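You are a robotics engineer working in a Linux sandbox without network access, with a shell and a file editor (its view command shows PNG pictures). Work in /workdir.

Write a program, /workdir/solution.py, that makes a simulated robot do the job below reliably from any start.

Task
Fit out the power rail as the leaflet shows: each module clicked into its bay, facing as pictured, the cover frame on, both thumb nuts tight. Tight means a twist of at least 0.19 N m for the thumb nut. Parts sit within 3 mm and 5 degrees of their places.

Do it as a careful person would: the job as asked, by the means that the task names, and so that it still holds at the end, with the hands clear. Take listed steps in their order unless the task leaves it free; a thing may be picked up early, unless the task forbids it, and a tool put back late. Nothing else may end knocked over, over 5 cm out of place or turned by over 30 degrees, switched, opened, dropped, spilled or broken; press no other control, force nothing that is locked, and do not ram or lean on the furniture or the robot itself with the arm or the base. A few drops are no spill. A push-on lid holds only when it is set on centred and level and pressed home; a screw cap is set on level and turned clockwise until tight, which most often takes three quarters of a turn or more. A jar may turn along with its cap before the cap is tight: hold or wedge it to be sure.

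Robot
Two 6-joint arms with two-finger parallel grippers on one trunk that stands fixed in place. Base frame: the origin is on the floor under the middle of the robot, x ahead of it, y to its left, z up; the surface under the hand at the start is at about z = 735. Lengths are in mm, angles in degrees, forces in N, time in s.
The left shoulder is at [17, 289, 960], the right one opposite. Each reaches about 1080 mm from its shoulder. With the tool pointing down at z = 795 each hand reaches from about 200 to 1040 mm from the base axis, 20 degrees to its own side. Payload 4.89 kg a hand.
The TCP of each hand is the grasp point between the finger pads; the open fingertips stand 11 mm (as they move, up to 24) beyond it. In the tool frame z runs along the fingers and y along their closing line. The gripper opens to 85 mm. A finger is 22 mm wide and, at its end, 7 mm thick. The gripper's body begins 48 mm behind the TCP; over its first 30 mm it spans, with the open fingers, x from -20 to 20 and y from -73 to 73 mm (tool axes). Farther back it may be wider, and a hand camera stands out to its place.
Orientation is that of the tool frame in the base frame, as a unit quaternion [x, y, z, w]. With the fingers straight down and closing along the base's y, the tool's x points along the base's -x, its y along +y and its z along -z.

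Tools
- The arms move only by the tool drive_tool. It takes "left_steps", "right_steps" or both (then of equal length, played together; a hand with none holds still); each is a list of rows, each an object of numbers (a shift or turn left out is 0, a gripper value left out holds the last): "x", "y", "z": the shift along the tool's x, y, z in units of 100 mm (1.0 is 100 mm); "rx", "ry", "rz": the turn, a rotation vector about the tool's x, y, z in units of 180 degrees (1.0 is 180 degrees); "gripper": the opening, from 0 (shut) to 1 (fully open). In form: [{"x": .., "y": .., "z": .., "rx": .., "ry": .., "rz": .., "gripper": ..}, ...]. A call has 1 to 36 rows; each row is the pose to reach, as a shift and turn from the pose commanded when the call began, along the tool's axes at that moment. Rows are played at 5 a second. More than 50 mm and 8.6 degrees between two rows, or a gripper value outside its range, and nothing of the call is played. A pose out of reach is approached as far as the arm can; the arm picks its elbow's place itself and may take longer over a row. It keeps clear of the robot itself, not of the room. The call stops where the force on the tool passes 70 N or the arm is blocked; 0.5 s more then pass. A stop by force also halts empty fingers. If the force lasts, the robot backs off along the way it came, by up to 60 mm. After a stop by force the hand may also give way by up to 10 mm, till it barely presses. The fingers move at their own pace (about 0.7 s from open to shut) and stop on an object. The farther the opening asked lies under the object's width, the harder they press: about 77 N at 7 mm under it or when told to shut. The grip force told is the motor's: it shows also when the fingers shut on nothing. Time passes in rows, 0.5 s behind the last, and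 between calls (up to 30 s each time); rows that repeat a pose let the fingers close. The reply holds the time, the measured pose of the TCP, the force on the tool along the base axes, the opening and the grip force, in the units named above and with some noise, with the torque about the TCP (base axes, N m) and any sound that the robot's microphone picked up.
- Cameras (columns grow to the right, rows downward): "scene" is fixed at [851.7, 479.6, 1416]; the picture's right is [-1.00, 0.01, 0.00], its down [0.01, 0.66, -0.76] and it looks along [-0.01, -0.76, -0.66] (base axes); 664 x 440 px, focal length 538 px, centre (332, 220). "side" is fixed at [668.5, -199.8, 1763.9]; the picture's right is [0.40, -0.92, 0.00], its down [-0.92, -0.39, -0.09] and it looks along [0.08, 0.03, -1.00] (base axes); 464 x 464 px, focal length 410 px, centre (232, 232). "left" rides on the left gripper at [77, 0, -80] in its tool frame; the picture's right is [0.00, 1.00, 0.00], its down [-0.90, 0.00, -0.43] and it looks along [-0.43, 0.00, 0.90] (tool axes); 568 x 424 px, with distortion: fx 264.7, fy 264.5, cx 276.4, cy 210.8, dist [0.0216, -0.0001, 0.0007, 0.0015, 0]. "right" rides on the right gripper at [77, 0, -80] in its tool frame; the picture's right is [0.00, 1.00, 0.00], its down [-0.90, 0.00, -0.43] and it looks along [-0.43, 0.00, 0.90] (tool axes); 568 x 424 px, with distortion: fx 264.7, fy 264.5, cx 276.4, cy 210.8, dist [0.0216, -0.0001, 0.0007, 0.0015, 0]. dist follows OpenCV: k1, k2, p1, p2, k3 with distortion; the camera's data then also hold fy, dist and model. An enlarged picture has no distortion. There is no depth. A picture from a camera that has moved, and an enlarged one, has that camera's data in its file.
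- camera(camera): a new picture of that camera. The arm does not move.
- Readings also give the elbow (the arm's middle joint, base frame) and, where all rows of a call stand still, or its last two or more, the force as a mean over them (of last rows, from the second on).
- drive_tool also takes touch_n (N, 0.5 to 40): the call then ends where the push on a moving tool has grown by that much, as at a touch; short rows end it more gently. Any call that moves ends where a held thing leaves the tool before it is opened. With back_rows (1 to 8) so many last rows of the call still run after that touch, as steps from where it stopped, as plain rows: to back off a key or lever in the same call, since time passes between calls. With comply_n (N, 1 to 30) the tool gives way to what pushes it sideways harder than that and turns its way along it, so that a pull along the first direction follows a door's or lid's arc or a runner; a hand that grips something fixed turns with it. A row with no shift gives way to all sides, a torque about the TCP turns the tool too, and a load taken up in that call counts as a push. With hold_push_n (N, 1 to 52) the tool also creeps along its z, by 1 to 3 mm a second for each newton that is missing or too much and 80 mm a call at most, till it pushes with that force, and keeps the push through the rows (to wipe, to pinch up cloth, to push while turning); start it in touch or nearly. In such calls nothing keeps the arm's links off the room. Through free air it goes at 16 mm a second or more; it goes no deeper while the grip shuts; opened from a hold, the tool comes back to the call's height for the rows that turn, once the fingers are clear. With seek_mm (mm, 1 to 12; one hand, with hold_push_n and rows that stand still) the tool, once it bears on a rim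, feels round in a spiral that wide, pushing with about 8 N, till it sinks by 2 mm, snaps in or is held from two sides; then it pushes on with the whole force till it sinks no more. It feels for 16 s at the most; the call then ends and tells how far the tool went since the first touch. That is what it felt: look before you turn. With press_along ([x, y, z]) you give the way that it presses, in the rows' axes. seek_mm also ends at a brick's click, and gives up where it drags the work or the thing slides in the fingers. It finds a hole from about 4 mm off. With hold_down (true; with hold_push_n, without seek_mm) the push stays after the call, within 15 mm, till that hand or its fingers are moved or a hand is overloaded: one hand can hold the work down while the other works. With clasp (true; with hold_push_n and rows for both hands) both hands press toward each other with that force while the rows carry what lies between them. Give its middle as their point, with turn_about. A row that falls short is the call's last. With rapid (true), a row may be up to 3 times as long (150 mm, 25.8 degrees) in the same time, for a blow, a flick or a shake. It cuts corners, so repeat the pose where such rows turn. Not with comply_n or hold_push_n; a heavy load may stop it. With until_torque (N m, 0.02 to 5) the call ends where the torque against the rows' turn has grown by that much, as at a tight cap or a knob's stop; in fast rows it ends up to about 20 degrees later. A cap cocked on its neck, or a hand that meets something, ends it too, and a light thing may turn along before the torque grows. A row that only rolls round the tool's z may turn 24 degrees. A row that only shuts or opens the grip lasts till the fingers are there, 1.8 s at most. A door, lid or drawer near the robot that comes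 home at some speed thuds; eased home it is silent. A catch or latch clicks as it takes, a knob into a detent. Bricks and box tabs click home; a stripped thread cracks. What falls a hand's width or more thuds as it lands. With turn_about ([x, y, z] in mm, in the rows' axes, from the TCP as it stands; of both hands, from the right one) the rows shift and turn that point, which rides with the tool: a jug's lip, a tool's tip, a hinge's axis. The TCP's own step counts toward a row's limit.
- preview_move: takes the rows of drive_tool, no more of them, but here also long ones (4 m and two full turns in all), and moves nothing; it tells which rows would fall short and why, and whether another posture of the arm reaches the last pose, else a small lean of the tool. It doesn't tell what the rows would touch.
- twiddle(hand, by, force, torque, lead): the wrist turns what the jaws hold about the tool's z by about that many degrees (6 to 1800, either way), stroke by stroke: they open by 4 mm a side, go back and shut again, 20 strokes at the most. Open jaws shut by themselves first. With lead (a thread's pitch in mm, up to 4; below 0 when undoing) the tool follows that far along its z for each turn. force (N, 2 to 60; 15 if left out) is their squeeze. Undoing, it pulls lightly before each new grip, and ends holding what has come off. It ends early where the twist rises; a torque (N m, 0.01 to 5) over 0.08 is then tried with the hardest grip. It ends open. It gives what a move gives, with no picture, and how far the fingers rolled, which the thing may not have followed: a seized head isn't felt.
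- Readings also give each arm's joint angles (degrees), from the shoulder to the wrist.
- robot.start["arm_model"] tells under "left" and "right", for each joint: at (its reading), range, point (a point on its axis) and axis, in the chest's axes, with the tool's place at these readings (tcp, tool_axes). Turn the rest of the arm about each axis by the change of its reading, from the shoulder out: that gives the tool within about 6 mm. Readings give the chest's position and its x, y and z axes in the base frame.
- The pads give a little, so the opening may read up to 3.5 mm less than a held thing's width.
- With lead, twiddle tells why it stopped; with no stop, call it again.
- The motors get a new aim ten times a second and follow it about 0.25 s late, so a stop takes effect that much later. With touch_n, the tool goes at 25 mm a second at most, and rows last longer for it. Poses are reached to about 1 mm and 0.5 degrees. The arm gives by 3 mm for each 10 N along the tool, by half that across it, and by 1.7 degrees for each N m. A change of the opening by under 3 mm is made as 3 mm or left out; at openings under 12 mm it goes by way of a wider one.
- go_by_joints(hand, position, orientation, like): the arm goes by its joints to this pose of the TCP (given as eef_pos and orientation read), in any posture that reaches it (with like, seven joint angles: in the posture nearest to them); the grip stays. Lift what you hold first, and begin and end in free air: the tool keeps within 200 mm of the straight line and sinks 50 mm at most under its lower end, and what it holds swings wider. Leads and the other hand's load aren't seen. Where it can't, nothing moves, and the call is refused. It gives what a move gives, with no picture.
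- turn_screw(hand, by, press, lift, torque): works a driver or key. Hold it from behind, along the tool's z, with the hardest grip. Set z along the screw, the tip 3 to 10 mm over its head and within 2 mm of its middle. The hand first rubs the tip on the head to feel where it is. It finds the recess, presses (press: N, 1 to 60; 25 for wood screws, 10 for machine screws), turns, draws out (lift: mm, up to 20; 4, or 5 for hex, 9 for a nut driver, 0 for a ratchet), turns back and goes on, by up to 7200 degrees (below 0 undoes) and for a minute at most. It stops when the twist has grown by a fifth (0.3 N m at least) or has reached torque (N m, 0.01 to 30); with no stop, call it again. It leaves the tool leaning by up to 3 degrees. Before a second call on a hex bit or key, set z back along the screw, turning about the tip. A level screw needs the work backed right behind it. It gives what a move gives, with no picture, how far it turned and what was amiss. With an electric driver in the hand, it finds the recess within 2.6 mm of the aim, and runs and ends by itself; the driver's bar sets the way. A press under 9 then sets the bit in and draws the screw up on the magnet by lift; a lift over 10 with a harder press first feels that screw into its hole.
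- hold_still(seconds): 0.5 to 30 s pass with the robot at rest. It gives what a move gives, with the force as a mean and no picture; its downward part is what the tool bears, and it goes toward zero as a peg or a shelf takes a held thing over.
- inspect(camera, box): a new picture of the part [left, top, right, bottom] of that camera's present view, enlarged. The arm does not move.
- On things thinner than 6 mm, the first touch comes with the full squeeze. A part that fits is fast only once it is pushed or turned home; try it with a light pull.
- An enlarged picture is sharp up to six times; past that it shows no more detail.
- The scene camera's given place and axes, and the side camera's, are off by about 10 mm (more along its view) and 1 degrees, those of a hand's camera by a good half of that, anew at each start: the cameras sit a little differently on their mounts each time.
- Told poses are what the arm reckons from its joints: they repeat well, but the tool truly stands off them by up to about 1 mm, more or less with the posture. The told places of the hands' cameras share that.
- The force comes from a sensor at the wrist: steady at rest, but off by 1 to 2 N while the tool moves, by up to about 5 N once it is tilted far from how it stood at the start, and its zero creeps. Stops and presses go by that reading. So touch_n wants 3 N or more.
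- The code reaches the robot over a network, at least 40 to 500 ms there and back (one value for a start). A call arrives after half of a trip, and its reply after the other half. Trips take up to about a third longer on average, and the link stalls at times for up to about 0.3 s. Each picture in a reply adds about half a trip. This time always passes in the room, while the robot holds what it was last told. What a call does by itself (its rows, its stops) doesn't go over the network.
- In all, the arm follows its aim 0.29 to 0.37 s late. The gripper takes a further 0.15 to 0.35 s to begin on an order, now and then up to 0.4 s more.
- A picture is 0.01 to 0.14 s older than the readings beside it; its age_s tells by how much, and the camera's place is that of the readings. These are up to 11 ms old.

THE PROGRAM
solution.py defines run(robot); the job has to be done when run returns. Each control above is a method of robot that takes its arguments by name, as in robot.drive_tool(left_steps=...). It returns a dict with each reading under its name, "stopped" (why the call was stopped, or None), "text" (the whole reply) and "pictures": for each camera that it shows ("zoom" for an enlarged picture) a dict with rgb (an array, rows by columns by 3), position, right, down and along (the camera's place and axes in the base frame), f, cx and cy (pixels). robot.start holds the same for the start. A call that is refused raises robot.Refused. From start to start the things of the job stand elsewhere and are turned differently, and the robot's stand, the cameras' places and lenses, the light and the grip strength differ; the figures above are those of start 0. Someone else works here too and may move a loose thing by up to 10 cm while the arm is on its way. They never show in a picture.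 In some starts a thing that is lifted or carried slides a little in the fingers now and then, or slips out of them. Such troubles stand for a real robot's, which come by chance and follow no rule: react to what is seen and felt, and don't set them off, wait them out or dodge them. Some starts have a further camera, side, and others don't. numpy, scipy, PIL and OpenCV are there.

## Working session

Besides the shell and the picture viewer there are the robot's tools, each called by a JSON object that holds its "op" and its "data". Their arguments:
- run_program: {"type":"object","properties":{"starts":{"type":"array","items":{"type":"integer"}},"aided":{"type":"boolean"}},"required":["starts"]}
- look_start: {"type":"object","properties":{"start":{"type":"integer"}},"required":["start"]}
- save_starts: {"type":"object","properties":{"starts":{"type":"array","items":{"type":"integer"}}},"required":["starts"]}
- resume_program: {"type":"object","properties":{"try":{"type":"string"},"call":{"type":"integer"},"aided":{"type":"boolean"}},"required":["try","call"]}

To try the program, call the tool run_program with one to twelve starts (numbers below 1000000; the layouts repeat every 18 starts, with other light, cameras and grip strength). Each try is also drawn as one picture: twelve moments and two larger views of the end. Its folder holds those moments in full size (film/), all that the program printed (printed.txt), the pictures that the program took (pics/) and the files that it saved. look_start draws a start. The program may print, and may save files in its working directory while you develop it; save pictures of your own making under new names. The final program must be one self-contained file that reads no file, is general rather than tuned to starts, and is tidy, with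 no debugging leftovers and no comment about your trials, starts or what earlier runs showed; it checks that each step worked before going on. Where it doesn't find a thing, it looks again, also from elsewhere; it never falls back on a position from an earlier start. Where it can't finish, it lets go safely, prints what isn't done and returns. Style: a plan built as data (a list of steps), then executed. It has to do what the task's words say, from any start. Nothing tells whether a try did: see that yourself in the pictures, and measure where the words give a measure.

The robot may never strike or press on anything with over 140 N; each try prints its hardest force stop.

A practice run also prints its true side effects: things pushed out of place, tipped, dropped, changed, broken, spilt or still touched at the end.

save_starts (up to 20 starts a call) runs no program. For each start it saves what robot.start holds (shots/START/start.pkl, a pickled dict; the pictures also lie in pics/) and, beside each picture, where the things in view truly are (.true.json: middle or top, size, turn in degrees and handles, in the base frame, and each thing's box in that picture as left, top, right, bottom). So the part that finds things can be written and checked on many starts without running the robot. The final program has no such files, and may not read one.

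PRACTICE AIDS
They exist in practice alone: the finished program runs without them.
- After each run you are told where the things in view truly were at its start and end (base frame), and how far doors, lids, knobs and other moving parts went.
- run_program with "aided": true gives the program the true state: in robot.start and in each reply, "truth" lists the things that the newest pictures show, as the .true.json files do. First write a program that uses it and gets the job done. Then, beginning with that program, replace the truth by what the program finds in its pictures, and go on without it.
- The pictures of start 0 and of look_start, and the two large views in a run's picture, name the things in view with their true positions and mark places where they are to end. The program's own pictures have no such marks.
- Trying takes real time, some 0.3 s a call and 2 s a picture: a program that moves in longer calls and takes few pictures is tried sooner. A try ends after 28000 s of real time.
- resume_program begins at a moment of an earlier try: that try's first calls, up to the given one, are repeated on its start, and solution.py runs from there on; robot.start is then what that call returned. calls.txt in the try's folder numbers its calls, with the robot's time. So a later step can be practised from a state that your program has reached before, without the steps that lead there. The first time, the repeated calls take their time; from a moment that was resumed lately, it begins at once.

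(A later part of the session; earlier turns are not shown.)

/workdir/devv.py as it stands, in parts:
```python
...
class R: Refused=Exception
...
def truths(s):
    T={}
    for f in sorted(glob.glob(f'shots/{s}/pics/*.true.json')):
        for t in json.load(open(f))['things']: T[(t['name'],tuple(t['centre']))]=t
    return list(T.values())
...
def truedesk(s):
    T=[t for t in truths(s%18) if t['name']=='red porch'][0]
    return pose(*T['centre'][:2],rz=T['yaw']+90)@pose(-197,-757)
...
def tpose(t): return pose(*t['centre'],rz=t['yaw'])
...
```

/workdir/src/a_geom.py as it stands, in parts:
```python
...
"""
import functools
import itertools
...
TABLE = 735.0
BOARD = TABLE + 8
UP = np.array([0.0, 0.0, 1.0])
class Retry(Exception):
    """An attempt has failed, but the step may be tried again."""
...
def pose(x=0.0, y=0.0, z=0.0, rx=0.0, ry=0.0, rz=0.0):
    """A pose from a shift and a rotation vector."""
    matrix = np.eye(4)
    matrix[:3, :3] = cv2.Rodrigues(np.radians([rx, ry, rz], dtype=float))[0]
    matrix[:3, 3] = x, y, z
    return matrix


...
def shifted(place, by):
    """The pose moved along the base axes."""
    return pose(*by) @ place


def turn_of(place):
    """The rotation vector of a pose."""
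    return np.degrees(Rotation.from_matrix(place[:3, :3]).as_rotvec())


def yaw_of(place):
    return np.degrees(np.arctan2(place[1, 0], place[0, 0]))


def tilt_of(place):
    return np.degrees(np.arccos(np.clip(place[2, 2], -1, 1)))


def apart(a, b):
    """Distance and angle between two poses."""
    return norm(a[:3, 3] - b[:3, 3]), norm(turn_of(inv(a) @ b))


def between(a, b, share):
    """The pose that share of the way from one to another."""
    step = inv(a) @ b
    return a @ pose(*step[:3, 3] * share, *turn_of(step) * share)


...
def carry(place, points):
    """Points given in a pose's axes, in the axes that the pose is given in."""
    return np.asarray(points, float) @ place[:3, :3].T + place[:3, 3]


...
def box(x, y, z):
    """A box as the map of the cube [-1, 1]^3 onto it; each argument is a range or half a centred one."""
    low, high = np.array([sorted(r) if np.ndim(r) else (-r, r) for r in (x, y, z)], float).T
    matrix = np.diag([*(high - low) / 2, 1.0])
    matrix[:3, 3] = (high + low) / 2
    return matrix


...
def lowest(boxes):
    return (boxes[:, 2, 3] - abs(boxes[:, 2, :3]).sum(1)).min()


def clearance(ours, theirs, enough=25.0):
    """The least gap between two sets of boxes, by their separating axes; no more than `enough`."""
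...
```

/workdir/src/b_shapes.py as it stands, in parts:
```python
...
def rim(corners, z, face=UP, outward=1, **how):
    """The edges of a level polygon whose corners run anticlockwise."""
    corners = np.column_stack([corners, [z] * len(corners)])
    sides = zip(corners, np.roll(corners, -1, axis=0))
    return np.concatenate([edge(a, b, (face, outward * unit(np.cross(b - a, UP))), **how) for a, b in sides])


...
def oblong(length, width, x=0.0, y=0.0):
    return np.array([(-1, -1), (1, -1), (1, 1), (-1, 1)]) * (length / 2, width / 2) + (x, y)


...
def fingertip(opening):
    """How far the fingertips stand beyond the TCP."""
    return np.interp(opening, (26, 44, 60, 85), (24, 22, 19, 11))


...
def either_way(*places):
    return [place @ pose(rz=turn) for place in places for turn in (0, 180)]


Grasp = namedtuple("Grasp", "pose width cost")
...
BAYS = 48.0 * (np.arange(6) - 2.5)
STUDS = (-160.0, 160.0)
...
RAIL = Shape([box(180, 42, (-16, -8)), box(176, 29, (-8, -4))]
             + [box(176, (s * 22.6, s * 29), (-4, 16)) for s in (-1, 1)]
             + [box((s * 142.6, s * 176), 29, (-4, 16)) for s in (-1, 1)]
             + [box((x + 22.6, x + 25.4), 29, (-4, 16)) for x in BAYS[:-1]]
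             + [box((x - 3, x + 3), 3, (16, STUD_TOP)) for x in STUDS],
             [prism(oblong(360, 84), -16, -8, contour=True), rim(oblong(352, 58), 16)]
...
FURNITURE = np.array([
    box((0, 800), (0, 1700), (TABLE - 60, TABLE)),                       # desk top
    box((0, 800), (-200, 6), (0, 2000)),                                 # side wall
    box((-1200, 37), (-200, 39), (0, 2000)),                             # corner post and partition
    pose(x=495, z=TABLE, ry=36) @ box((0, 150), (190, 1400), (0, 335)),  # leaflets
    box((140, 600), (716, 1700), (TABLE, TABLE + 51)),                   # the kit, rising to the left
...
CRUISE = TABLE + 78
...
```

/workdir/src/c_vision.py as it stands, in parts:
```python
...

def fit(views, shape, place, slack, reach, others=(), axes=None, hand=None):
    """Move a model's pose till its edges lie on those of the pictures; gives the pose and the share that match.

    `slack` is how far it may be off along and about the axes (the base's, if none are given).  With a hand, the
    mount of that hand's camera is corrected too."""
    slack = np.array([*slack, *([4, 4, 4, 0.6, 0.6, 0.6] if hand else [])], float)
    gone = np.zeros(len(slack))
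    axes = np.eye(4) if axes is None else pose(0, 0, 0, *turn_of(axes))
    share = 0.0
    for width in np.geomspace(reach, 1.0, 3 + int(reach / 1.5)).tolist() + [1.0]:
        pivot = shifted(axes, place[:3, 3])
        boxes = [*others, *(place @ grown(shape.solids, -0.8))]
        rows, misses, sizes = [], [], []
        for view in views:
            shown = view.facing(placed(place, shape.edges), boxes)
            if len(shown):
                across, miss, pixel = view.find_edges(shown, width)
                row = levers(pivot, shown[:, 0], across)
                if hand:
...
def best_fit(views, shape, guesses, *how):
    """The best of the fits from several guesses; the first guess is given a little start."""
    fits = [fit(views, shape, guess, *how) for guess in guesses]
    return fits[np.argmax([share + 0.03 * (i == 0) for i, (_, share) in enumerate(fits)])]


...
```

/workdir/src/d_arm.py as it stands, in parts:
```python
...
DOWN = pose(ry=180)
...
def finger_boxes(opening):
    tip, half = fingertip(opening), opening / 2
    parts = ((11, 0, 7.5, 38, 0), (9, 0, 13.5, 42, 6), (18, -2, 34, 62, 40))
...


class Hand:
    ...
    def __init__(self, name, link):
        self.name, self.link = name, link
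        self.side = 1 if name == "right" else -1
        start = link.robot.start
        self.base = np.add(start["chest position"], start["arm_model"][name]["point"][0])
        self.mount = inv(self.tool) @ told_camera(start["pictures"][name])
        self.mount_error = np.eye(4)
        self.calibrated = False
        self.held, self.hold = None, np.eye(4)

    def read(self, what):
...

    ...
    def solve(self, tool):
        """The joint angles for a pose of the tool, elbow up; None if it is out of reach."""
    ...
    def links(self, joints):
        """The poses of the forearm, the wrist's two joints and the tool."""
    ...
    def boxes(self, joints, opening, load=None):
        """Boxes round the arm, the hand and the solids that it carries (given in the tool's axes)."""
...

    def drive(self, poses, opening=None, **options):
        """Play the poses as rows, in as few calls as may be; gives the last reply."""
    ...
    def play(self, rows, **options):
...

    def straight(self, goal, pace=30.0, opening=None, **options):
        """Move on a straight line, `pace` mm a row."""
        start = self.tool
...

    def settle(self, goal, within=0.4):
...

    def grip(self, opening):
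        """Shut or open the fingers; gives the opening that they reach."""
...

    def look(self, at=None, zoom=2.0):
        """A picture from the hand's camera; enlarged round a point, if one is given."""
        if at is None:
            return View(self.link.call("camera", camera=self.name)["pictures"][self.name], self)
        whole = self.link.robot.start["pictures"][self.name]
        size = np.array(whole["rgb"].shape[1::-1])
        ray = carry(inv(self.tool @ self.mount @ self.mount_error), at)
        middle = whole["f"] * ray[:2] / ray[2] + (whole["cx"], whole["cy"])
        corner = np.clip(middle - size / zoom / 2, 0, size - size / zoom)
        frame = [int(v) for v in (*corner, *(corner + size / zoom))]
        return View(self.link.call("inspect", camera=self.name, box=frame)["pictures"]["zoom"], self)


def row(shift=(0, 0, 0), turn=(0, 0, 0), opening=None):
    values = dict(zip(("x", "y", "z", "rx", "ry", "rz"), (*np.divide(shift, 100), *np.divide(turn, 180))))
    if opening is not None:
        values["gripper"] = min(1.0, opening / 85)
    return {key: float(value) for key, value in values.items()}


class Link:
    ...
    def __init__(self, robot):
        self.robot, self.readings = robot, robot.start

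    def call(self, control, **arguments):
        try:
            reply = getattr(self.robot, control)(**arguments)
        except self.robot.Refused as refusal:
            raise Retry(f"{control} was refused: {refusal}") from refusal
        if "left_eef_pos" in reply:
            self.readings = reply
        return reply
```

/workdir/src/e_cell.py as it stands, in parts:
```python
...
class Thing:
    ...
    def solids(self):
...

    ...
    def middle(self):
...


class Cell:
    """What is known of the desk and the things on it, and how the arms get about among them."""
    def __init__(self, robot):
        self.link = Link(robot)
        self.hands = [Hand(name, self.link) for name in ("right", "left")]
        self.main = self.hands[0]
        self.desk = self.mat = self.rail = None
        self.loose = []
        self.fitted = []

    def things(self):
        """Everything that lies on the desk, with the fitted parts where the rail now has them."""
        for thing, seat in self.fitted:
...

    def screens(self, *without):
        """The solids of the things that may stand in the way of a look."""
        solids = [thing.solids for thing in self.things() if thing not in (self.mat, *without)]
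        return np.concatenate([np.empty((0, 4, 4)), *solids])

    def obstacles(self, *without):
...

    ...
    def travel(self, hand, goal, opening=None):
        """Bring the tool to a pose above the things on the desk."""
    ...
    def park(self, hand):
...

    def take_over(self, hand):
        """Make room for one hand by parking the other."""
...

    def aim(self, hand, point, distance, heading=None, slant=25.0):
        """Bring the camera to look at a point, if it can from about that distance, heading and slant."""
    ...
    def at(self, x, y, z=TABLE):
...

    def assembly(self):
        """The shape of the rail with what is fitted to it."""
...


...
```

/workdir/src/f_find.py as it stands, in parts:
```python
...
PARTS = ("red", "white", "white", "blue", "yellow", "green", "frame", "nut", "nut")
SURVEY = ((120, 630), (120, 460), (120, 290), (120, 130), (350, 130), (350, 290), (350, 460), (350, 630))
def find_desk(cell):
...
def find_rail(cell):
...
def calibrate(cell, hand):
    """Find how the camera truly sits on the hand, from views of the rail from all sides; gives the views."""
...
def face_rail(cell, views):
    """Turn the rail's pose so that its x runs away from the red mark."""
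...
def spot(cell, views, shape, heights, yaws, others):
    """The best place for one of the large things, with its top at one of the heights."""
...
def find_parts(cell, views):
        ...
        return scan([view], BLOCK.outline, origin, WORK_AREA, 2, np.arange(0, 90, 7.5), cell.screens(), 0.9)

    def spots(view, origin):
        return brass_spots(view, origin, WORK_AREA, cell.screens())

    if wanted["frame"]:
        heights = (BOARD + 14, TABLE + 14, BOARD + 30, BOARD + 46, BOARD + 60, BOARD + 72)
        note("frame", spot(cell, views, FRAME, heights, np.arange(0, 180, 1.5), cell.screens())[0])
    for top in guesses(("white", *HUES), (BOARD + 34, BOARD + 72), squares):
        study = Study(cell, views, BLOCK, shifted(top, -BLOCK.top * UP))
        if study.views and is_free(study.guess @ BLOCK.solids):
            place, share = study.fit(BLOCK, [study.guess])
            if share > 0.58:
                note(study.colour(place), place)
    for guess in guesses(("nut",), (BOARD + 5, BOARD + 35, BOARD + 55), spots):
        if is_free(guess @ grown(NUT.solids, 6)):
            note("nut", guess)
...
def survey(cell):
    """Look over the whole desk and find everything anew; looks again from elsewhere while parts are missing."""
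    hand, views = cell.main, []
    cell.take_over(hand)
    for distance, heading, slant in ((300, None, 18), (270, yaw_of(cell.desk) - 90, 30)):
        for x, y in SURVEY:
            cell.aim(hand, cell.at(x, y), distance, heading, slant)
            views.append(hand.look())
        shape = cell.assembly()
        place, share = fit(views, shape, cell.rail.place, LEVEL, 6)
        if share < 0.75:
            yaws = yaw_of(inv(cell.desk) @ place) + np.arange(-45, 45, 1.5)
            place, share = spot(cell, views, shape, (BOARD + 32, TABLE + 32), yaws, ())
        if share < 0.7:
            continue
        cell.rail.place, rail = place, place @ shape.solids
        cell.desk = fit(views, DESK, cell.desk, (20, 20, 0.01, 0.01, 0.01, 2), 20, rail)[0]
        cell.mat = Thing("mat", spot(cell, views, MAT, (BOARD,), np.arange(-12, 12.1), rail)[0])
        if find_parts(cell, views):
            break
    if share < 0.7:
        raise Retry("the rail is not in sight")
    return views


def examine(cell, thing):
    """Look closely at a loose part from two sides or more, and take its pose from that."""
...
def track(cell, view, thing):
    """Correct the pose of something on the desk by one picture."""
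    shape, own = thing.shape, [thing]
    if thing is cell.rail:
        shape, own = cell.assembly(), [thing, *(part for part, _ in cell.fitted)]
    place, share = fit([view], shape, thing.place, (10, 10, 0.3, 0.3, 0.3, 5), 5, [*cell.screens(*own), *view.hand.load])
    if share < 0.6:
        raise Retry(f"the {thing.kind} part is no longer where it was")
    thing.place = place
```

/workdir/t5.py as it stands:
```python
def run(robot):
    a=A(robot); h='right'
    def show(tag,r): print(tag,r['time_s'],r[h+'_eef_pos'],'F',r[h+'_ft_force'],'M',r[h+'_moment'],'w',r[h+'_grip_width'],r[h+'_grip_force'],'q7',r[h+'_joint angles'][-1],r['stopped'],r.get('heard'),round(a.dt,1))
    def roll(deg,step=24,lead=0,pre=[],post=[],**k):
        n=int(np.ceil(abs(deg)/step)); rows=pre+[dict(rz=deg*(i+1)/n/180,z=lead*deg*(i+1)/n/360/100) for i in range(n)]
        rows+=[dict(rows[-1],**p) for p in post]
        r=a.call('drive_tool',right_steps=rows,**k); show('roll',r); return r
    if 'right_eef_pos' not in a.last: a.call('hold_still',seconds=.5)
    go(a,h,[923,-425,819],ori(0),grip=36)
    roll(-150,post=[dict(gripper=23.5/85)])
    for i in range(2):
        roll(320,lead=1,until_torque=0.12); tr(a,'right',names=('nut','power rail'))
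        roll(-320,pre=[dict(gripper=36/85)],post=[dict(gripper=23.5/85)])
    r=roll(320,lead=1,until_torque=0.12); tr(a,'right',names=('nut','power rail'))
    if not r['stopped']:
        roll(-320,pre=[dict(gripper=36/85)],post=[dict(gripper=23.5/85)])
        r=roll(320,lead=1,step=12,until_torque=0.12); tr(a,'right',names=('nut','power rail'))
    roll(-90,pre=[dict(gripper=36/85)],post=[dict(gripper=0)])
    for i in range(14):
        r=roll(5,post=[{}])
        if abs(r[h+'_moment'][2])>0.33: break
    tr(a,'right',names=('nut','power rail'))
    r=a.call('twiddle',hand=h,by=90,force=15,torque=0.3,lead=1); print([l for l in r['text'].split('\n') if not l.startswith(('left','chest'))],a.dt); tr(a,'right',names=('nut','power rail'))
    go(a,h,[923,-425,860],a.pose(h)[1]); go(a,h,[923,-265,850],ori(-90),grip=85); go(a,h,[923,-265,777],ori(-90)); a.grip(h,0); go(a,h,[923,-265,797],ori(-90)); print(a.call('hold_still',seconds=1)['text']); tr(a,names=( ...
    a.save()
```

```bash
cd /workdir && python3 - <<'EOF'
p='src/c_vision.py'; s=open(p).read()
s=s.replace("others=(), axes=None, hand=None):","others=(), joint=None, hand=None):")
s=s.replace('''    `slack` is how far it may be off along and about the axes (the base's, if none are given).  With a hand, the
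    mount of that hand's camera is corrected too."""''','''    `slack` is how far it may be off along and about the axes of the pose `joint`, or else along the base's axes and
    about its middle.  With a hand, the mount of that hand's camera is corrected too."""''')
s=s.replace("    axes = np.eye(4) if axes is None else pose(0, 0, 0, *turn_of(axes))\n","")
s=s.replace("pivot = shifted(axes, place[:3, 3])","pivot = pose(*place[:3, 3]) if joint is None else joint")
open(p,'w').write(s)
p='src/f_find.py'; s=open(p).read()
s=s.replace('''    for distance, heading, slant in ((300, None, 18), (270, yaw_of(cell.desk) - 90, 30)):
        for x, y in SURVEY:
            cell.aim(hand, cell.at(x, y), distance, heading, slant)
''','''    for _ in range(2):
        heading = yaw_of(cell.desk) + next(cell.headings)
        for x, y in SURVEY:
            cell.aim(hand, cell.at(x, y), 300, heading, 18)
''').replace("(BOARD + 34, BOARD + 72), squares","(BOARD + 34, BOARD + 55, BOARD + 78), squares")
open(p,'w').write(s)
p='src/e_cell.py'; s=open(p).read()
s=s.replace('''        self.fitted = []
''','''        self.fitted = []
        self.rail_home = None
        self.headings = itertools.cycle((0, -90, 90, 160, -40))
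''')
open(p,'w').write(s)
p='src/d_arm.py'; s=open(p).read()
s=s.replace("self.held, self.hold = None, np.eye(4)","self.held, self.hold, self.span = None, np.eye(4), 0.0")
s=s.replace('''    def look(self''','''    def press(self, force, **options):
        """Push straight down with a force."""
        return self.play([row()] * 12, hold_push_n=force, press_along=(-self.tool[2, :3]).tolist(), **options)

    def rise(self):
        """Lift the fingers and what they hold over everything on the desk."""
        tool = self.tool
        goal = above(tool, np.array([*tool @ finger_boxes(self.width), *self.load]))
        if goal[2, 3] > tool[2, 3] + 2 and self.straight(goal, pace=20)["stopped"]:
            raise Retry(f"the {self.name} hand was stopped as it rose")

    def look(self''')
s=s.replace('''def row(''','''def above(tool, boxes):
    """The tool's pose raised along its pads' faces till the boxes are over everything on the desk."""
    way = UP - tool[2, 1] * tool[:3, 1]
    return shifted(tool, way / way[2] * (CRUISE + 2 - lowest(boxes)))


def row(''')
open(p,'w').write(s)
EOF
cat > src/g_plan.py <<'EOF'


# ---------------------------------------------------------------- choosing grasps and places

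PLAY = 12
Leg = namedtuple("Leg", "cost hand grasp goal")


def hover(shape, place, grasp):
    """Where the tool waits over a grasp.  The rail is never lifted that high, so only the fingers count for it."""
    tool = place @ grasp.pose
    load = () if shape is RAIL else place @ shape.solids
    return above(tool, np.array([*tool @ finger_boxes(round(grasp.width)), *load]))


def effort(hand, shape, place, grasp, room):
    """What it costs to come down to a grasp and to leave again; infinite if the arm can't or would touch something."""
    tool = place @ grasp.pose
    if tool[2, 2] > -0.45 or abs(tool[2, 1]) > 0.36 or hand.solve(tool) is None:
        return math.inf
    top = hover(shape, place, grasp)
    path = [hand.solve(between(tool, top, share)) for share in (0, 0.3, 0.65, 1)]
    if any(joints is None for joints in path):
        return math.inf
    width = round(grasp.width)
    gap = clearance(hand.boxes(path[0], width), room, 5)
    room = np.concatenate([room, place @ shape.solids])
    for joints in path:
        if gap < 1.3:
            break
        gap = clearance(hand.boxes(joints, width + PLAY), room, gap)
    lean = math.degrees(math.acos(min(1, -tool[2, 2])))
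    return math.inf if gap < 1.3 else grasp.cost + max(map(strain, path)) + lean / 20 + (5 - gap) / 10


def best_leg(cell, thing, goals):
    """The cheapest way to take a thing as it lies and put it at one of the goals, given as (cost, pose)."""
    room = cell.obstacles(thing) if thing is not cell.rail else cell.obstacles(*cell.built())
    picks = [Leg(effort(hand, thing.shape, thing.place, grasp, room) + 1.5 * (hand is not cell.main), hand, grasp, None)
             for hand in cell.hands if hand.calibrated for grasp in thing.shape.grasps]
    picks.sort(key=lambda pick: pick.cost)
    best = Leg(math.inf, None, None, None)
    for cost, goal in sorted(goals, key=lambda goal: goal[0]):
        for pick in itertools.takewhile(lambda pick: cost + pick.cost + pick.grasp.cost < best.cost, picks):
            total = cost + pick.cost + effort(pick.hand, thing.shape, goal, pick.grasp, room)
            if total < best.cost:
                best = Leg(total, pick.hand, pick.grasp, goal)
    return best


def footprint(shape, place, margin):
    """An upright box round a thing that lies flat."""
    length, width = (abs(shape.solids[:, :2, :]).sum(2).max(0) + margin)
    return np.array([pose(*place[:2, 3], rz=yaw_of(place)) @ box(length, width, (TABLE + 1, CRUISE))])


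def support(cell, shape, place):
    """The height of the desk or the board under a thing, if it would lie wholly on one of them."""
    def corners(axes):
        return carry(inv(axes) @ footprint(shape, place, 8)[0], np.column_stack([oblong(2, 2), [0] * 4]))[:, :2]

    if (abs(corners(cell.mat.place)) < (170, 260)).all():
        return BOARD
    if (corners(cell.desk) > 12).all() and clearance(footprint(shape, place, 12), cell.mat.solids) > 0:
        return TABLE
    return None


def in_the_way(cell, zone, but):
    return [thing for thing in cell.loose if thing is not but and clearance(zone, thing.solids, 1) < 0]


def free_places(cell, thing, keep_clear):
    """Places within easy reach to set a part down, as (cost, pose); best of all upright and turned like the rail."""
    fixed = np.array([*cell.desk @ FURNITURE[1:], *cell.screens(*cell.loose), *keep_clear])
    spots = []
    for x, y in itertools.product(range(50, 400, 12), range(90, 700, 20)):
        place = pose(*cell.at(x, y), rz=yaw_of(cell.rail.place))
        zone = footprint(thing.shape, place, 22)
        if 560 < norm((place[:3, 3] - cell.main.base)[:2]) < 850 and clearance(zone, fixed, 1) > 0:
            place[2, 3] = support(cell, thing.shape, place) or 0
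            if place[2, 3]:
                crowding = 5 * len(in_the_way(cell, zone, thing)) + max(0, 200 - y) / 50
                spots.append((crowding + norm(place[:3, 3] - thing.middle) / 200, place))
    chosen = []
    for cost, place in sorted(spots, key=lambda spot: spot[0]):
        if len(chosen) < 10 and all(apart(place, other)[0] > 45 for _, other in chosen):
            chosen.append((cost, place))
    if thing.kind == "frame":
        stances = [(0, turn) for turn in either_way(pose())]
    else:
        faces = [(0, pose()), (8, pose(rx=180))] + [(4, pose(ry=90) @ pose(rz=spin)) for spin in (0, 90, 180, 270)]
        stances = [(cost + abs(turn) / 120, pose(rz=turn) @ face) for cost, face in faces for turn in range(-150, 181, 30)]
    return [(cost + extra, place @ shifted(stance, -lowest(stance @ thing.shape.solids) * UP))
            for cost, place in chosen for extra, stance in stances]


def swept(start, end):
    """The room that the rail needs on its way from one place to another."""
    return np.concatenate([footprint(RAIL, between(start, end, share), margin)
                           for share, margin in ((0.2, 6), (0.6, 8), (1, 16))])


def working_place(cell):
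    """The place for the rail near its own from which the main hand can stand plumb over both studs."""
    hand, choices = cell.main, []
    for x, y, turn in itertools.product(range(-110, 1, 5), range(-60, 61, 15), range(-12, 13, 3)):
        place = shifted(cell.rail.place @ pose(rz=turn), cell.desk[:3, :3] @ (x, y, 0))
        postures = [hand.solve(pose(*carry(place, (stud, 0, 90))) @ DOWN) for stud in STUDS]
        if all(joints is not None and joints[2] > 22 for joints in postures) and support(cell, RAIL, place) == BOARD:
            cost = sum(map(strain, postures)) + math.hypot(x, y) / 25 + abs(turn) / 10
            crowd = in_the_way(cell, swept(cell.rail.place, place), None)
            choices.append((cost + sum(12 if thing.kind == "frame" else 1.5 for thing in crowd), place))
    if not choices:
        raise Retry("the rail can't be brought within reach")
    return min(choices, key=lambda choice: choice[0])[1]
EOF
cat > src/h_job.py <<'EOF'


# ---------------------------------------------------------------- handling

def take(cell, thing, hand, grasp):
    """Grip a thing, after a last look at it from above."""
    cell.take_over(hand)
    cell.travel(hand, hover(thing.shape, thing.place, grasp), grasp.width + PLAY)
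    track(cell, hand.look(), thing)
    hand.straight(hover(thing.shape, thing.place, grasp))
    if hand.straight(thing.place @ grasp.pose, touch_n=10)["stopped"]:
        raise Retry(f"the fingers met something on their way down to the {thing.kind} part")
    hand.settle(thing.place @ grasp.pose)
    if abs(hand.grip(0) - grasp.width) > 3.5:
        raise Retry(f"the fingers didn't close on the {thing.kind} part")
    hand.held, hand.hold, hand.span = thing, inv(grasp.pose), grasp.width


def release(hand):
    thing, hand.held = hand.held, None
    thing.place = hand.tool @ hand.hold
    hand.grip(hand.span + PLAY)
    hand.rise()


def check_hold(cell, hand):
    """See how the part sits in the fingers, where it may have slid or swivelled; gives the picture."""
    thing, view = hand.held, hand.look()
    if abs(hand.width - hand.span) > 4:
        raise Retry(f"the {thing.kind} part has left the fingers")
    pads = hand.tool @ pose(z=14)
    slides = [pose()], [pose(x, 0, z, ry=turn) for x in (-6, 0, 6) for z in (0, 6) for turn in (-15, 0, 15)]
    for guesses, need in zip(slides, (0.8, 0.55)):
        place, share = best_fit([view], thing.shape, [pads @ slide @ inv(pads) @ hand.tool @ hand.hold for slide in guesses],
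                                (3, 0.3, 3, 0.3, 5, 0.3), 4, (), pads)
        if share > need:
            hand.hold = inv(hand.tool) @ place
            return view
    raise Retry(f"the {thing.kind} part isn't in the fingers as it should be")


def bring(cell, hand, place):
    """Carry the held part to over a place."""
    hand.rise()
    check_hold(cell, hand)
    cell.travel(hand, hover(hand.held.shape, place, Grasp(inv(hand.hold), hand.span, 0)))


def set_down(cell, hand, place):
    bring(cell, hand, place)
    check_hold(cell, hand)
    hand.straight(hover(hand.held.shape, place, Grasp(inv(hand.hold), hand.span, 0)))
    hand.straight(shifted(place, -3 * UP) @ inv(hand.hold), pace=4, touch_n=4)
    if (hand.tool @ hand.hold)[2, 3] > place[2, 3] + 6:
        raise Retry(f"something is under the {hand.held.kind} part")
    release(hand)


def set_aside(cell, thing, keep_clear=(), depth=0):
    """Move a part to a free place, first moving others that hem it in or lie there."""
    leg = best_leg(cell, thing, free_places(cell, thing, keep_clear))
    if leg.hand:
        zone = footprint(thing.shape, leg.goal, 20)
        crowd = in_the_way(cell, zone, thing)
    else:
        zone = footprint(thing.shape, thing.place, 70)
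        crowd = sorted(in_the_way(cell, zone, thing), key=lambda other: norm(other.middle - thing.middle))
    if leg.hand and not crowd:
        take(cell, thing, leg.hand, leg.grasp)
        set_down(cell, leg.hand, leg.goal)
    elif crowd and depth < 2:
        examine(cell, crowd[0])
        set_aside(cell, crowd[0], [*keep_clear, *zone], depth + 1)
    else:
        raise Retry(f"the {thing.kind} part can't be taken where it lies")


def fetch(cell, kind, seats):
    """Bring a part over its seat in the rail, by way of a free place if one grip won't do; gives hand and seat."""
    parts = [thing for thing in cell.loose if thing.kind == kind]
    if not parts:
        raise Retry(f"no {kind} part is in sight")
    thing = min(parts, key=lambda part: norm(part.middle - carry(cell.rail.place, seats[0][:3, 3])))
    for tolerated in (5, 7, 7, 9, 12, 12):
        examine(cell, thing)
        leg = best_leg(cell, thing, [(0, cell.rail.place @ seat) for seat in seats])
        if leg.cost < tolerated:
            seat = inv(cell.rail.place) @ leg.goal
            take(cell, thing, leg.hand, leg.grasp)
            bring(cell, leg.hand, leg.goal)
            return leg.hand, seat
        set_aside(cell, thing)
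    raise Retry(f"no grip on the {kind} part suits its seat")


def line_up(cell, hand, seat, lift):
    """Hold the part that high over its seat, by pictures of both; gives the tool's pose for the seated part."""
    for _ in range(5):
        track(cell, check_hold(cell, hand), cell.rail)
        goal = cell.rail.place @ seat @ inv(hand.hold)
        distance, angle = apart(hand.tool, shifted(goal, lift * UP))
        if distance > 5:
            hand.straight(shifted(goal, max(lift, hand.tool[2, 3] - goal[2, 3]) * UP))
            if hand.straight(shifted(goal, lift * UP), touch_n=6)["stopped"]:
                raise Retry(f"the {hand.held.kind} part met something over its seat")
        hand.settle(shifted(goal, lift * UP), 0.15)
        if distance < 1 and angle < 1:
            break
    return goal


def lower_in(cell, hand, seat, lift, depth, force):
    """Lower the part from a lift to within a depth of its seat, feeling for the opening if it lands on a rim."""
    for reach in (2.5, 3.5, 5):
        goal = line_up(cell, hand, seat, lift)
        hand.straight(shifted(goal, -1.5 * UP), pace=2.5, touch_n=4)
        if hand.tool[2, 3] - goal[2, 3] > depth:
            hand.press(force, seek_mm=reach)
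        if hand.tool[2, 3] - goal[2, 3] <= depth:
            return goal
        hand.straight(shifted(hand.tool, (goal[2, 3] + lift - hand.tool[2, 3]) * UP))
    raise Retry(f"the {hand.held.kind} part won't go into its place")


def standing(cell, hand, thing, seat):
    """How high a part stands over its seat, as the hand's camera sees it from where it is."""
    place = cell.rail.place @ seat
    view, others = hand.look(), cell.screens(thing)
    guesses = [shifted(place, lift * UP) for lift in (0, 4, 8)]
    seen, share = best_fit([view], thing.shape, guesses, (0.3, 0.3, 5, 0.2, 0.2, 0.5), 3, others)
    if share < 0.55:
        raise Retry(f"the {thing.kind} part isn't seen in its place")
    return seen[2, 3] - place[2, 3]


def count_as_fitted(cell, thing, seat):
    cell.loose.remove(thing)
    cell.fitted.append((thing, seat))


def move_rail(cell, goals):
    """Lift the rail just off the board and put it down at the best of the goals."""
    leg = best_leg(cell, cell.rail, goals)
    if not leg.hand:
        raise Retry("the rail can't be gripped")
    for thing in in_the_way(cell, swept(cell.rail.place, leg.goal), None):
        examine(cell, thing)
        set_aside(cell, thing, swept(cell.rail.place, leg.goal))
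    hand, goal = leg.hand, leg.goal @ leg.grasp.pose
    take(cell, cell.rail, hand, leg.grasp)
    lifted = shifted(hand.tool, 3 * UP)
    hand.straight(shifted(lifted, 5 * UP), pace=3)
    hand.settle(lifted, 1)
    if hand.straight(shifted(goal, 3 * UP), pace=4, touch_n=20)["stopped"]:
        raise Retry("the rail met something on its way")
    hand.straight(shifted(goal, -7 * UP), pace=2, touch_n=14)
    release(hand)
    cell.rail.place = pose(*cell.rail.middle[:2], BOARD + 16, rz=yaw_of(cell.rail.place))
    look_at_rail(cell)


def look_at_rail(cell):
    cell.take_over(cell.main)
    cell.aim(cell.main, cell.rail.middle, 260, yaw_of(cell.desk))
    view = cell.main.look()
    track(cell, view, cell.rail)
    return view


def let_go(cell, hand):
    """Leave a hand empty and over everything, with what it held put down."""
    if hand.held and abs(hand.width - hand.span) > 4:
        hand.held = None
    if hand.held and hand.held is not cell.rail:
        with contextlib.suppress(Retry):
            hand.rise()
            grasp, room = Grasp(inv(hand.hold), hand.span, 0), cell.obstacles()
            places = sorted(free_places(cell, hand.held, ()), key=lambda place: place[0])
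            for _, place in places:
                if effort(hand, hand.held.shape, place, grasp, room) < math.inf:
                    cell.travel(hand, hover(hand.held.shape, place, grasp))
                    break
    if hand.held:
        hand.straight(shifted(hand.tool, (TABLE - 5 - lowest(hand.load)) * UP), pace=4, touch_n=5)
        release(hand)
    elif lowest(hand.tool @ finger_boxes(hand.width)) < CRUISE:
        if hand.read("grip_force") > 5:
            hand.grip(hand.width + PLAY)
        hand.rise()


# ---------------------------------------------------------------- the steps

def get_bearings(cell):
    find_desk(cell)
    spare = next(hand for hand in cell.hands if hand is not cell.main)
    cell.take_over(cell.main)
    find_rail(cell)
    views = calibrate(cell, cell.main)
    face_rail(cell, views + survey(cell))
    cell.rail_home = cell.rail.place
    with contextlib.suppress(Retry):
        cell.take_over(spare)
        calibrate(cell, spare)


def draw_rail_near(cell):
    place = working_place(cell)
    if apart(place, cell.rail.place)[0] > 1:
        move_rail(cell, [(0, place)])


def fit_module(cell, kind, bay):
    hand, seat = fetch(cell, kind, [pose(BAYS[bay], 0, 15)])
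    thing = hand.held
    goal = lower_in(cell, hand, seat, 25, 16, 20)
    clicked = "snap" in hand.link.sounds(lambda: hand.press(50))
    release(hand)
    if not clicked or standing(cell, hand, thing, seat) > 1.5:
        raise Retry(f"the {kind} module didn't click home")
    count_as_fitted(cell, thing, seat)


def fit_frame(cell):
    hand, seat = fetch(cell, "frame", either_way(pose(z=23)))
    thing = hand.held
    lower_in(cell, hand, seat, 31, 2.5, 10)
    release(hand)
    if standing(cell, hand, thing, seat) > 2:
        raise Retry("the frame doesn't lie on the rail")
    count_as_fitted(cell, thing, seat)


def fit_nut(cell, stud):
    hand, seat = fetch(cell, "nut", [pose(STUDS[stud], 0, 38, rz=turn) for turn in range(0, 360, 30)])
    thing = hand.held
    lower_in(cell, hand, seat, 17, 9, 9)
    release(hand)
    screw_down(cell, carry(cell.rail.place, seat[:3, 3]))
    if standing(cell, cell.main, thing, seat) > 2.5:
        raise Retry("the nut isn't down on the frame")
    count_as_fitted(cell, thing, seat)


def screw_down(cell, middle):
    """Run a nut down its stud, stroke by stroke, and tighten it."""
    hand = cell.main
    joints = hand.solve(pose(*middle + (fingertip(25) - 0.5) * UP) @ DOWN)
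    if joints is None:
        raise Retry("the stud is out of reach")

    def rolled(angle):
        return hand.links([*joints[:5], hand.side * angle])[-1]

    def roll_to(angle, step, lead=0.0, **options):
        start = hand.side * hand.joints[5]
        angles = np.linspace(start, angle, int(abs(angle - start) / step) + 2)[1:]
        return hand.drive([rolled(a) @ pose(z=lead * (a - start) / 360) for a in (*angles, angle)], **options)

    def twist():
        return -hand.link.call("hold_still", seconds=0.5)[f"{hand.name}_moment"][2]

    cell.take_over(hand)
    cell.travel(hand, shifted(rolled(-160), 25 * UP), 25 + PLAY)
    if hand.straight(rolled(-160), touch_n=8)["stopped"]:
        raise Retry("the fingers met something on their way down to the nut")
    for _ in range(12):
        hand.settle(rolled(-160))
        hand.grip(23.5)
        seated = roll_to(160, 22, 1, until_torque=0.12)["stopped"]
        hand.grip(25 + PLAY)
        if seated:
            break
        roll_to(-160, 22)
    else:
        raise Retry("the nut turns without getting tight")
    roll_to(-60, 22)
    hand.grip(0)
    slack = twist()
    roll_to(60, 1.5, until_torque=0.28)
    reached = abs(twist() - slack)
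    hand.grip(25 + PLAY)
    hand.rise()
    if reached < 0.24:
        raise Retry("the nut isn't tight")


def put_rail_back(cell):
    if apart(cell.rail.place, cell.rail_home)[0] > 15:
        move_rail(cell, [(12 * share, between(cell.rail_home, cell.rail.place, share)) for share in (0, 0.2, 0.4, 0.6)])


def stand_clear(cell):
    for hand in cell.hands:
        cell.park(hand)


PLAN = [
    ("find the rail and the parts", get_bearings, ()),
    ("bring the rail within reach", draw_rail_near, ()),
    ("click in the red switch module", fit_module, ("red", 0)),
    ("click in the first white outlet module", fit_module, ("white", 1)),
    ("click in the second white outlet module", fit_module, ("white", 2)),
    ("click in the blue charger module", fit_module, ("blue", 3)),
    ("click in the yellow network module", fit_module, ("yellow", 4)),
    ("click in the green video module", fit_module, ("green", 5)),
    ("put on the cover frame", fit_frame, ()),
    ("tighten the first thumb nut", fit_nut, (0,)),
    ("tighten the second thumb nut", fit_nut, (1,)),
    ("put the rail back", put_rail_back, ()),
    ("take the hands away", stand_clear, ()),
]


def attempt(cell, name, step, arguments):
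    """Do one step; after a mishap let go, look over the desk and try again.  Tells whether it was done."""
    for tries in range(5):
        try:
            if tries:
                for hand in cell.hands:
                    let_go(cell, hand)
                if cell.rail_home is not None:
                    survey(cell)
            step(cell, *arguments)
            return True
        except Retry as mishap:
            print(f"{name}: {mishap}")
    return False


def run(robot):
    cell = Cell(robot)
    for done, (name, step, arguments) in enumerate(PLAN):
        if not attempt(cell, name, step, arguments):
            for hand in cell.hands:
                with contextlib.suppress(Retry):
                    let_go(cell, hand)
            print("Not done:", "; ".join(name for name, _, _ in PLAN[done:]))
            return
    print("The power rail is fitted out.")
EOF
python3 - <<'EOF'
p='/workdir/src/a_geom.py'; s=open(p).read()
s=s.replace("import functools","import contextlib\nimport functools"); open(p,'w').write(s)
p='/workdir/src/e_cell.py'; s=open(p).read()
s=s.replace('''    def screens(self''','''    def built(self):
        """The rail and the parts fitted to it."""
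        return [self.rail, *(thing for thing, _ in self.fitted)]

    def screens(self''')
open(p,'w').write(s)
p='/workdir/src/f_find.py'; s=open(p).read()
a=s.index("    shape, own = thing.shape, [thing]"); b=s.index("    place, share = fit([view], shape, thing.place")
s=s[:a]+"    shape, own = (cell.assembly(), cell.built()) if thing is cell.rail else (thing.shape, [thing])\n"+s[b:]
open(p,'w').write(s)
p='/workdir/src/d_arm.py'; s=open(p).read()
s=s.replace('''        self.robot, self.readings = robot, robot.start
''','''        self.robot, self.readings = robot, robot.start
        self.clicks = 0
''').replace('''            self.readings = reply
''','''            self.readings = reply
        self.clicks += "snap" in str(reply.get("heard"))
''')
open(p,'w').write(s)
p='/workdir/src/h_job.py'; s=open(p).read()
s=s.replace('''    thing = hand.held
    goal = lower_in(cell, hand, seat, 25, 16, 20)
    clicked = "snap" in hand.link.sounds(lambda: hand.press(50))
    release(hand)
    if not clicked or''','''    thing, clicks = hand.held, cell.link.clicks
    lower_in(cell, hand, seat, 25, 16, 20)
    hand.press(50)
    release(hand)
    if cell.link.clicks == clicks or''')
open(p,'w').write(s)
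EOF
./build.sh; grep -n "heard" runs/00[45]*/printed.txt | head -5; cat > k19.py <<'EOF'
# offline planning test with true poses
from devv import *
import sys
def mkcell(s):
    r=R(); r.start=pickle.load(open(f'shots/{s}/start.pkl','rb')); c=Cell(r); T=truths(s)
    c.desk=truedesk(s); c.main=min(c.hands,key=lambda h:norm((c.at(330,430)-h.base)[:2]))
    for h in c.hands: h.calibrated=True
    t=[t for t in T if t['name']=='power rail'][0]; c.rail=Thing('rail',pose(*t['centre'][:2],759,rz=t['yaw']))
    c.mat=Thing('mat',c.desk@{9:pose(314,413,739,rz=2.7),13:pose(301,426,739,rz=-2.1),11:pose(324,432,739)}.get(s,pose(327,431,739)))
    for t in T:
        k=[k for k in('frame','nut','red s','white o','blue c','yellow n','green v') if k in t['name']]
        if k:
            P=tpose(t)
            if t['tilt']==90: P=pose(*t['centre'],rz=180)@pose(ry=90)
            elif t['tilt']:
                m=carry(inv(c.mat.place),t['centre'])[:2]; ax=np.argmax(abs(m)-(170,260)); out=c.mat.place[:3,ax]*np.sign(m[ax])
                P=pose(*t['centre'],*(np.cross(UP,out)*t['tilt']))@pose(rz=t['yaw'])
            c.loose.append(Thing(k[0].split()[0],P))
    return c
def desc(leg,th):
    if not leg.hand: return 'NONE'
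    a=th.place@leg.grasp.pose; b=leg.goal@leg.grasp.pose
    return f"{leg.hand.name[0]}{leg.cost:.1f}/{180-tilt_of(a):.0f}/{180-tilt_of(b):.0f}"
def sim(c):
    out=[]
    def aside(th,keep=(),depth=0):
        leg=best_leg(c,th,free_places(c,th,keep))
        if not leg.hand: out.append(f'STUCK {th.kind}'); return False
        z=footprint(th.shape,leg.goal,20); crowd=in_the_way(c,z,th)
        if crowd: return aside(crowd[0],[*keep,*z])
        out.append(f'({th.kind[:3]} {desc(leg,th)})'); th.place=leg.goal; return True
    home=c.rail.place; w=working_place(c); leg=best_leg(c,c.rail,[(0,w)])
    out.append(f"rail {(inv(c.desk)@w-inv(c.desk)@home)[:2,3].round()} {yaw_of(inv(home)@w):.0f} {desc(leg,c.rail)} w{leg.grasp.width if leg.hand else 0}")
    for th in in_the_way(c,swept(home,w),None): aside(th,swept(home,w))
    c.rail.place=w
    jobs=[(k,[pose(BAYS[i],0,15)]) for i,k in enumerate(PARTS[:6])]+[('frame',either_way(pose(z=23)))]+[('nut',[pose(x,0,38,rz=t) for t in range(0,360,30)]) for x in STUDS]
    for k,seats in jobs:
        th=min([t for t in c.loose if t.kind==k],key=lambda p:norm(p.middle-carry(w,seats[0][:3,3])))
        for tol in (5,7,7,9):
            leg=best_leg(c,th,[(0,w@s) for s in seats])
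            if leg.cost<tol: out.append(f'{k[:3]} {desc(leg,th)}'); break
            if not aside(th): break
        else: out.append('FAIL '+k)
        count_as_fitted(c,th,inv(w)@leg.goal if leg.hand else seats[0])
    leg=best_leg(c,c.rail,[(12*sh,between(home,w,sh)) for sh in(0,.2,.4,.6)])
    out.append(f'back {desc(leg,c.rail)} {apart(leg.goal,home)[0] if leg.hand else -1:.0f}')
    return out
if __name__=='__main__':
  for s in map(int,sys.argv[1:]):
    c=mkcell(s); t0=time.time(); o=sim(c); print(s,f'{time.time()-t0:.0f}s',' '.join(o),flush=True)
EOF
(python3 k19.py 0 1 2 3 4 5 6 7 8 > /tmp/a.txt 2>&1 & python3 k19.py 9 10 11 12 13 14 15 16 17 > /tmp/b.txt 2>&1; wait); cat /tmp/a.txt /tmp/b.txt
```

```text
runs/005_start4/printed.txt:23:step [923.1, -144.7, 802.5] [-1.0, 1.0, 14.3] [0.08, 0.12, 0.04] 44.1 None {'heard': 'snap'}
runs/005_start4/printed.txt:91:heard: snap
0 6s rail [-40. -15.] 12 r0.9/0/0 w58 red r0.7/0/0 (whi r0.8/0/0) whi r0.7/0/0 (whi r3.8/15/15) whi r4.7/15/15 blu r4.6/13/15 (yel l2.3/0/0) (yel r0.1/0/0) (yel r0.1/0/0) (yel r0.1/0/0) FAIL yellow gre r0.7/0/0 STUCK frame nut r0.2/0/0 nut r4.5/30/30 back r0.9/0/0 0
1 5s rail [-25. -15.] 9 r0.0/0/0 w58 (red r0.2/0/0) red r0.7/0/0 whi r2.0/0/0 (whi r3.3/19/30) whi r4.7/15/15 (blu r4.2/30/30) blu r0.7/0/0 yel r0.7/0/0 gre r1.3/13/0 (fra r7.9/15/15) fra r0.5/0/0 nut r0.2/0/0 nut r4.1/15/15 back r0.0/0/0 0
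2 4s rail [-40. -15.] 12 r0.9/0/0 w58 red r0.7/0/0 (whi l2.2/0/0) whi r0.7/0/0 whi r4.7/15/15 (blu r6.1/45/45) blu r4.7/15/15 yel r1.2/11/0 gre r4.7/15/15 STUCK frame nut r0.2/0/0 nut r4.5/30/30 back r0.9/0/0 0
3 4s rail [-25. -15.] 9 r0.0/0/0 w58 red r0.7/0/0 whi r1.4/14/0 whi r0.7/0/0 (blu r2.0/18/15) blu r0.7/0/0 yel r0.7/0/0 gre r0.7/0/0 (fra r6.4/15/15) fra r0.5/0/0 nut r0.2/0/0 nut r4.5/30/30 back r0.0/0/0 0
4 5s rail [-10.   0.] 9 r0.0/0/0 w58 red r0.7/0/0 whi r0.7/0/0 (whi r3.8/30/30) whi r0.7/0/0 blu r0.7/0/0 yel r1.4/13/0 (gre r5.9/45/45) gre r0.7/0/0 (fra r7.1/15/15) fra r0.5/0/0 nut r0.2/0/0 nut r2.2/15/15 back r0.0/0/0 0
5 9s rail [-85. -45.] 3 NONE w0 (red r3.5/30/30) (red r0.1/0/0) (red r0.1/0/0) (red r0.1/0/0) FAIL red STUCK white whi r1.6/0/0 STUCK blue (yel r0.1/0/0) (yel r0.1/0/0) (yel r0.1/0/0) (yel r0.1/0/0) FAIL yellow STUCK green (fra r8.0/30/30) fra r0.5/0/0 nut r0.4/0/0 nut r0.2/0/0 back r1.7/15/15 0
6 3s rail [-40. -15.] 12 r0.9/0/0 w58 red r0.7/0/0 whi r1.2/11/0 STUCK white blu r4.7/15/15 yel r0.7/0/0 gre r0.7/0/0 STUCK frame nut r2.2/15/15 nut r0.2/0/0 back r0.9/0/0 0
7 4s rail [-40. -15.] 12 r0.9/0/0 w58 red r0.7/0/0 (whi r8.9/45/45) whi r1.0/0/0 (whi r1.7/15/15) whi r4.7/15/15 blu r0.7/0/0 yel r0.7/0/0 gre r1.4/13/0 STUCK frame nut r0.2/0/0 nut r0.2/0/0 back r0.9/0/0 0
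8 4s rail [-40. -15.] 12 r9.0/0/0 w3 red r0.7/0/0 (whi r7.3/45/45) whi r0.7/0/0 whi r0.7/0/0 STUCK blue yel r0.7/0/0 gre r1.1/0/0 STUCK frame nut r2.2/15/15 nut r0.2/0/0 back r0.9/0/0 0
9 5s rail [-25. -15.] 6 r0.0/0/0 w58 red r0.7/0/0 whi r0.7/0/0 (whi r2.8/15/15) whi r0.7/0/0 (blu r5.8/39/45) blu r4.7/15/15 yel r1.2/10/0 gre r0.7/0/0 (fra l13.3/45/45) fra r0.5/0/0 nut r2.2/15/15 nut r0.2/0/0 back r0.0/0/0 0
10 5s rail [-25. -15.] 9 r0.0/0/0 w58 (red r3.4/18/30) red r0.7/0/0 whi r1.5/15/0 whi r0.7/0/0 blu r0.7/0/0 yel r1.1/9/0 gre r0.7/0/0 (fra r8.0/15/15) fra r0.5/0/0 (nut r7.0/30/30) nut r0.2/0/0 nut r2.2/15/15 back r0.0/0/0 0
11 3s rail [-20.   0.] 12 r0.0/0/0 w58 red r1.4/13/0 whi r0.8/0/0 whi r0.7/0/0 blu r4.7/15/15 yel r3.3/0/0 gre r0.7/0/0 STUCK frame nut r0.2/0/0 nut r2.1/0/0 back r0.0/0/0 0
12 5s rail [-40. -15.] 12 r0.9/0/0 w58 (red r3.7/17/30) red r0.7/0/0 whi r1.5/0/0 whi r0.7/0/0 (blu r2.1/15/15) (blu r0.1/0/0) (blu r0.1/0/0) (blu r0.1/0/0) FAIL blue yel r3.3/0/0 gre r0.7/0/0 STUCK frame nut r0.2/0/0 nut r4.5/30/30 back r0.9/0/0 0
13 4s rail [-25. -15.] 9 r0.0/0/0 w58 red r1.4/13/0 whi r1.3/12/0 whi r4.6/13/15 (blu r5.2/39/45) blu r4.7/15/15 yel r0.7/0/0 gre r0.7/0/0 (fra l13.7/45/45) fra r0.5/0/0 nut l3.7/15/15 nut r4.5/30/30 back r0.0/0/0 0
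14 5s rail [-40. -15.] 12 r0.9/0/0 w58 (red r3.7/38/30) red r5.3/15/15 STUCK white whi r4.7/15/15 STUCK blue yel r1.5/15/0 gre r0.7/0/0 STUCK frame nut r3.7/15/15 nut r0.2/0/0 back r0.9/0/0 0
15 5s rail [0. 0.] -6 l0.0/0/0 w58 red l0.7/0/0 whi l0.9/0/0 (whi l5.9/30/30) whi l0.7/0/0 blu l0.7/0/0 yel l1.3/12/0 gre l0.7/0/0 fra l0.5/0/0 nut l0.2/0/0 nut l0.2/0/0 back l0.0/0/0 0
16 6s rail [-40. -15.] 12 r0.9/0/0 w58 (red r0.6/0/0) red r0.7/0/0 whi r4.7/15/15 whi r0.7/0/0 STUCK blue yel r0.7/0/0 (gre l9.5/45/45) gre r0.7/0/0 STUCK frame nut r0.2/0/0 (nut r4.1/0/0) (nut r4.1/0/0) (nut r4.1/0/0) (nut r4.1/0/0) FAIL nut back r0.9/0/0 0
17 5s rail [-40. -15.] 12 r0.9/0/0 w58 red r0.7/0/0 (whi r4.6/30/30) whi r0.7/0/0 (whi r3.4/30/30) whi r4.7/15/15 (blu r5.7/30/30) blu r4.7/15/15 yel r0.7/0/0 gre r0.7/0/0 STUCK frame nut r2.2/15/15 nut r2.2/15/15 back r0.9/0/0 0
```

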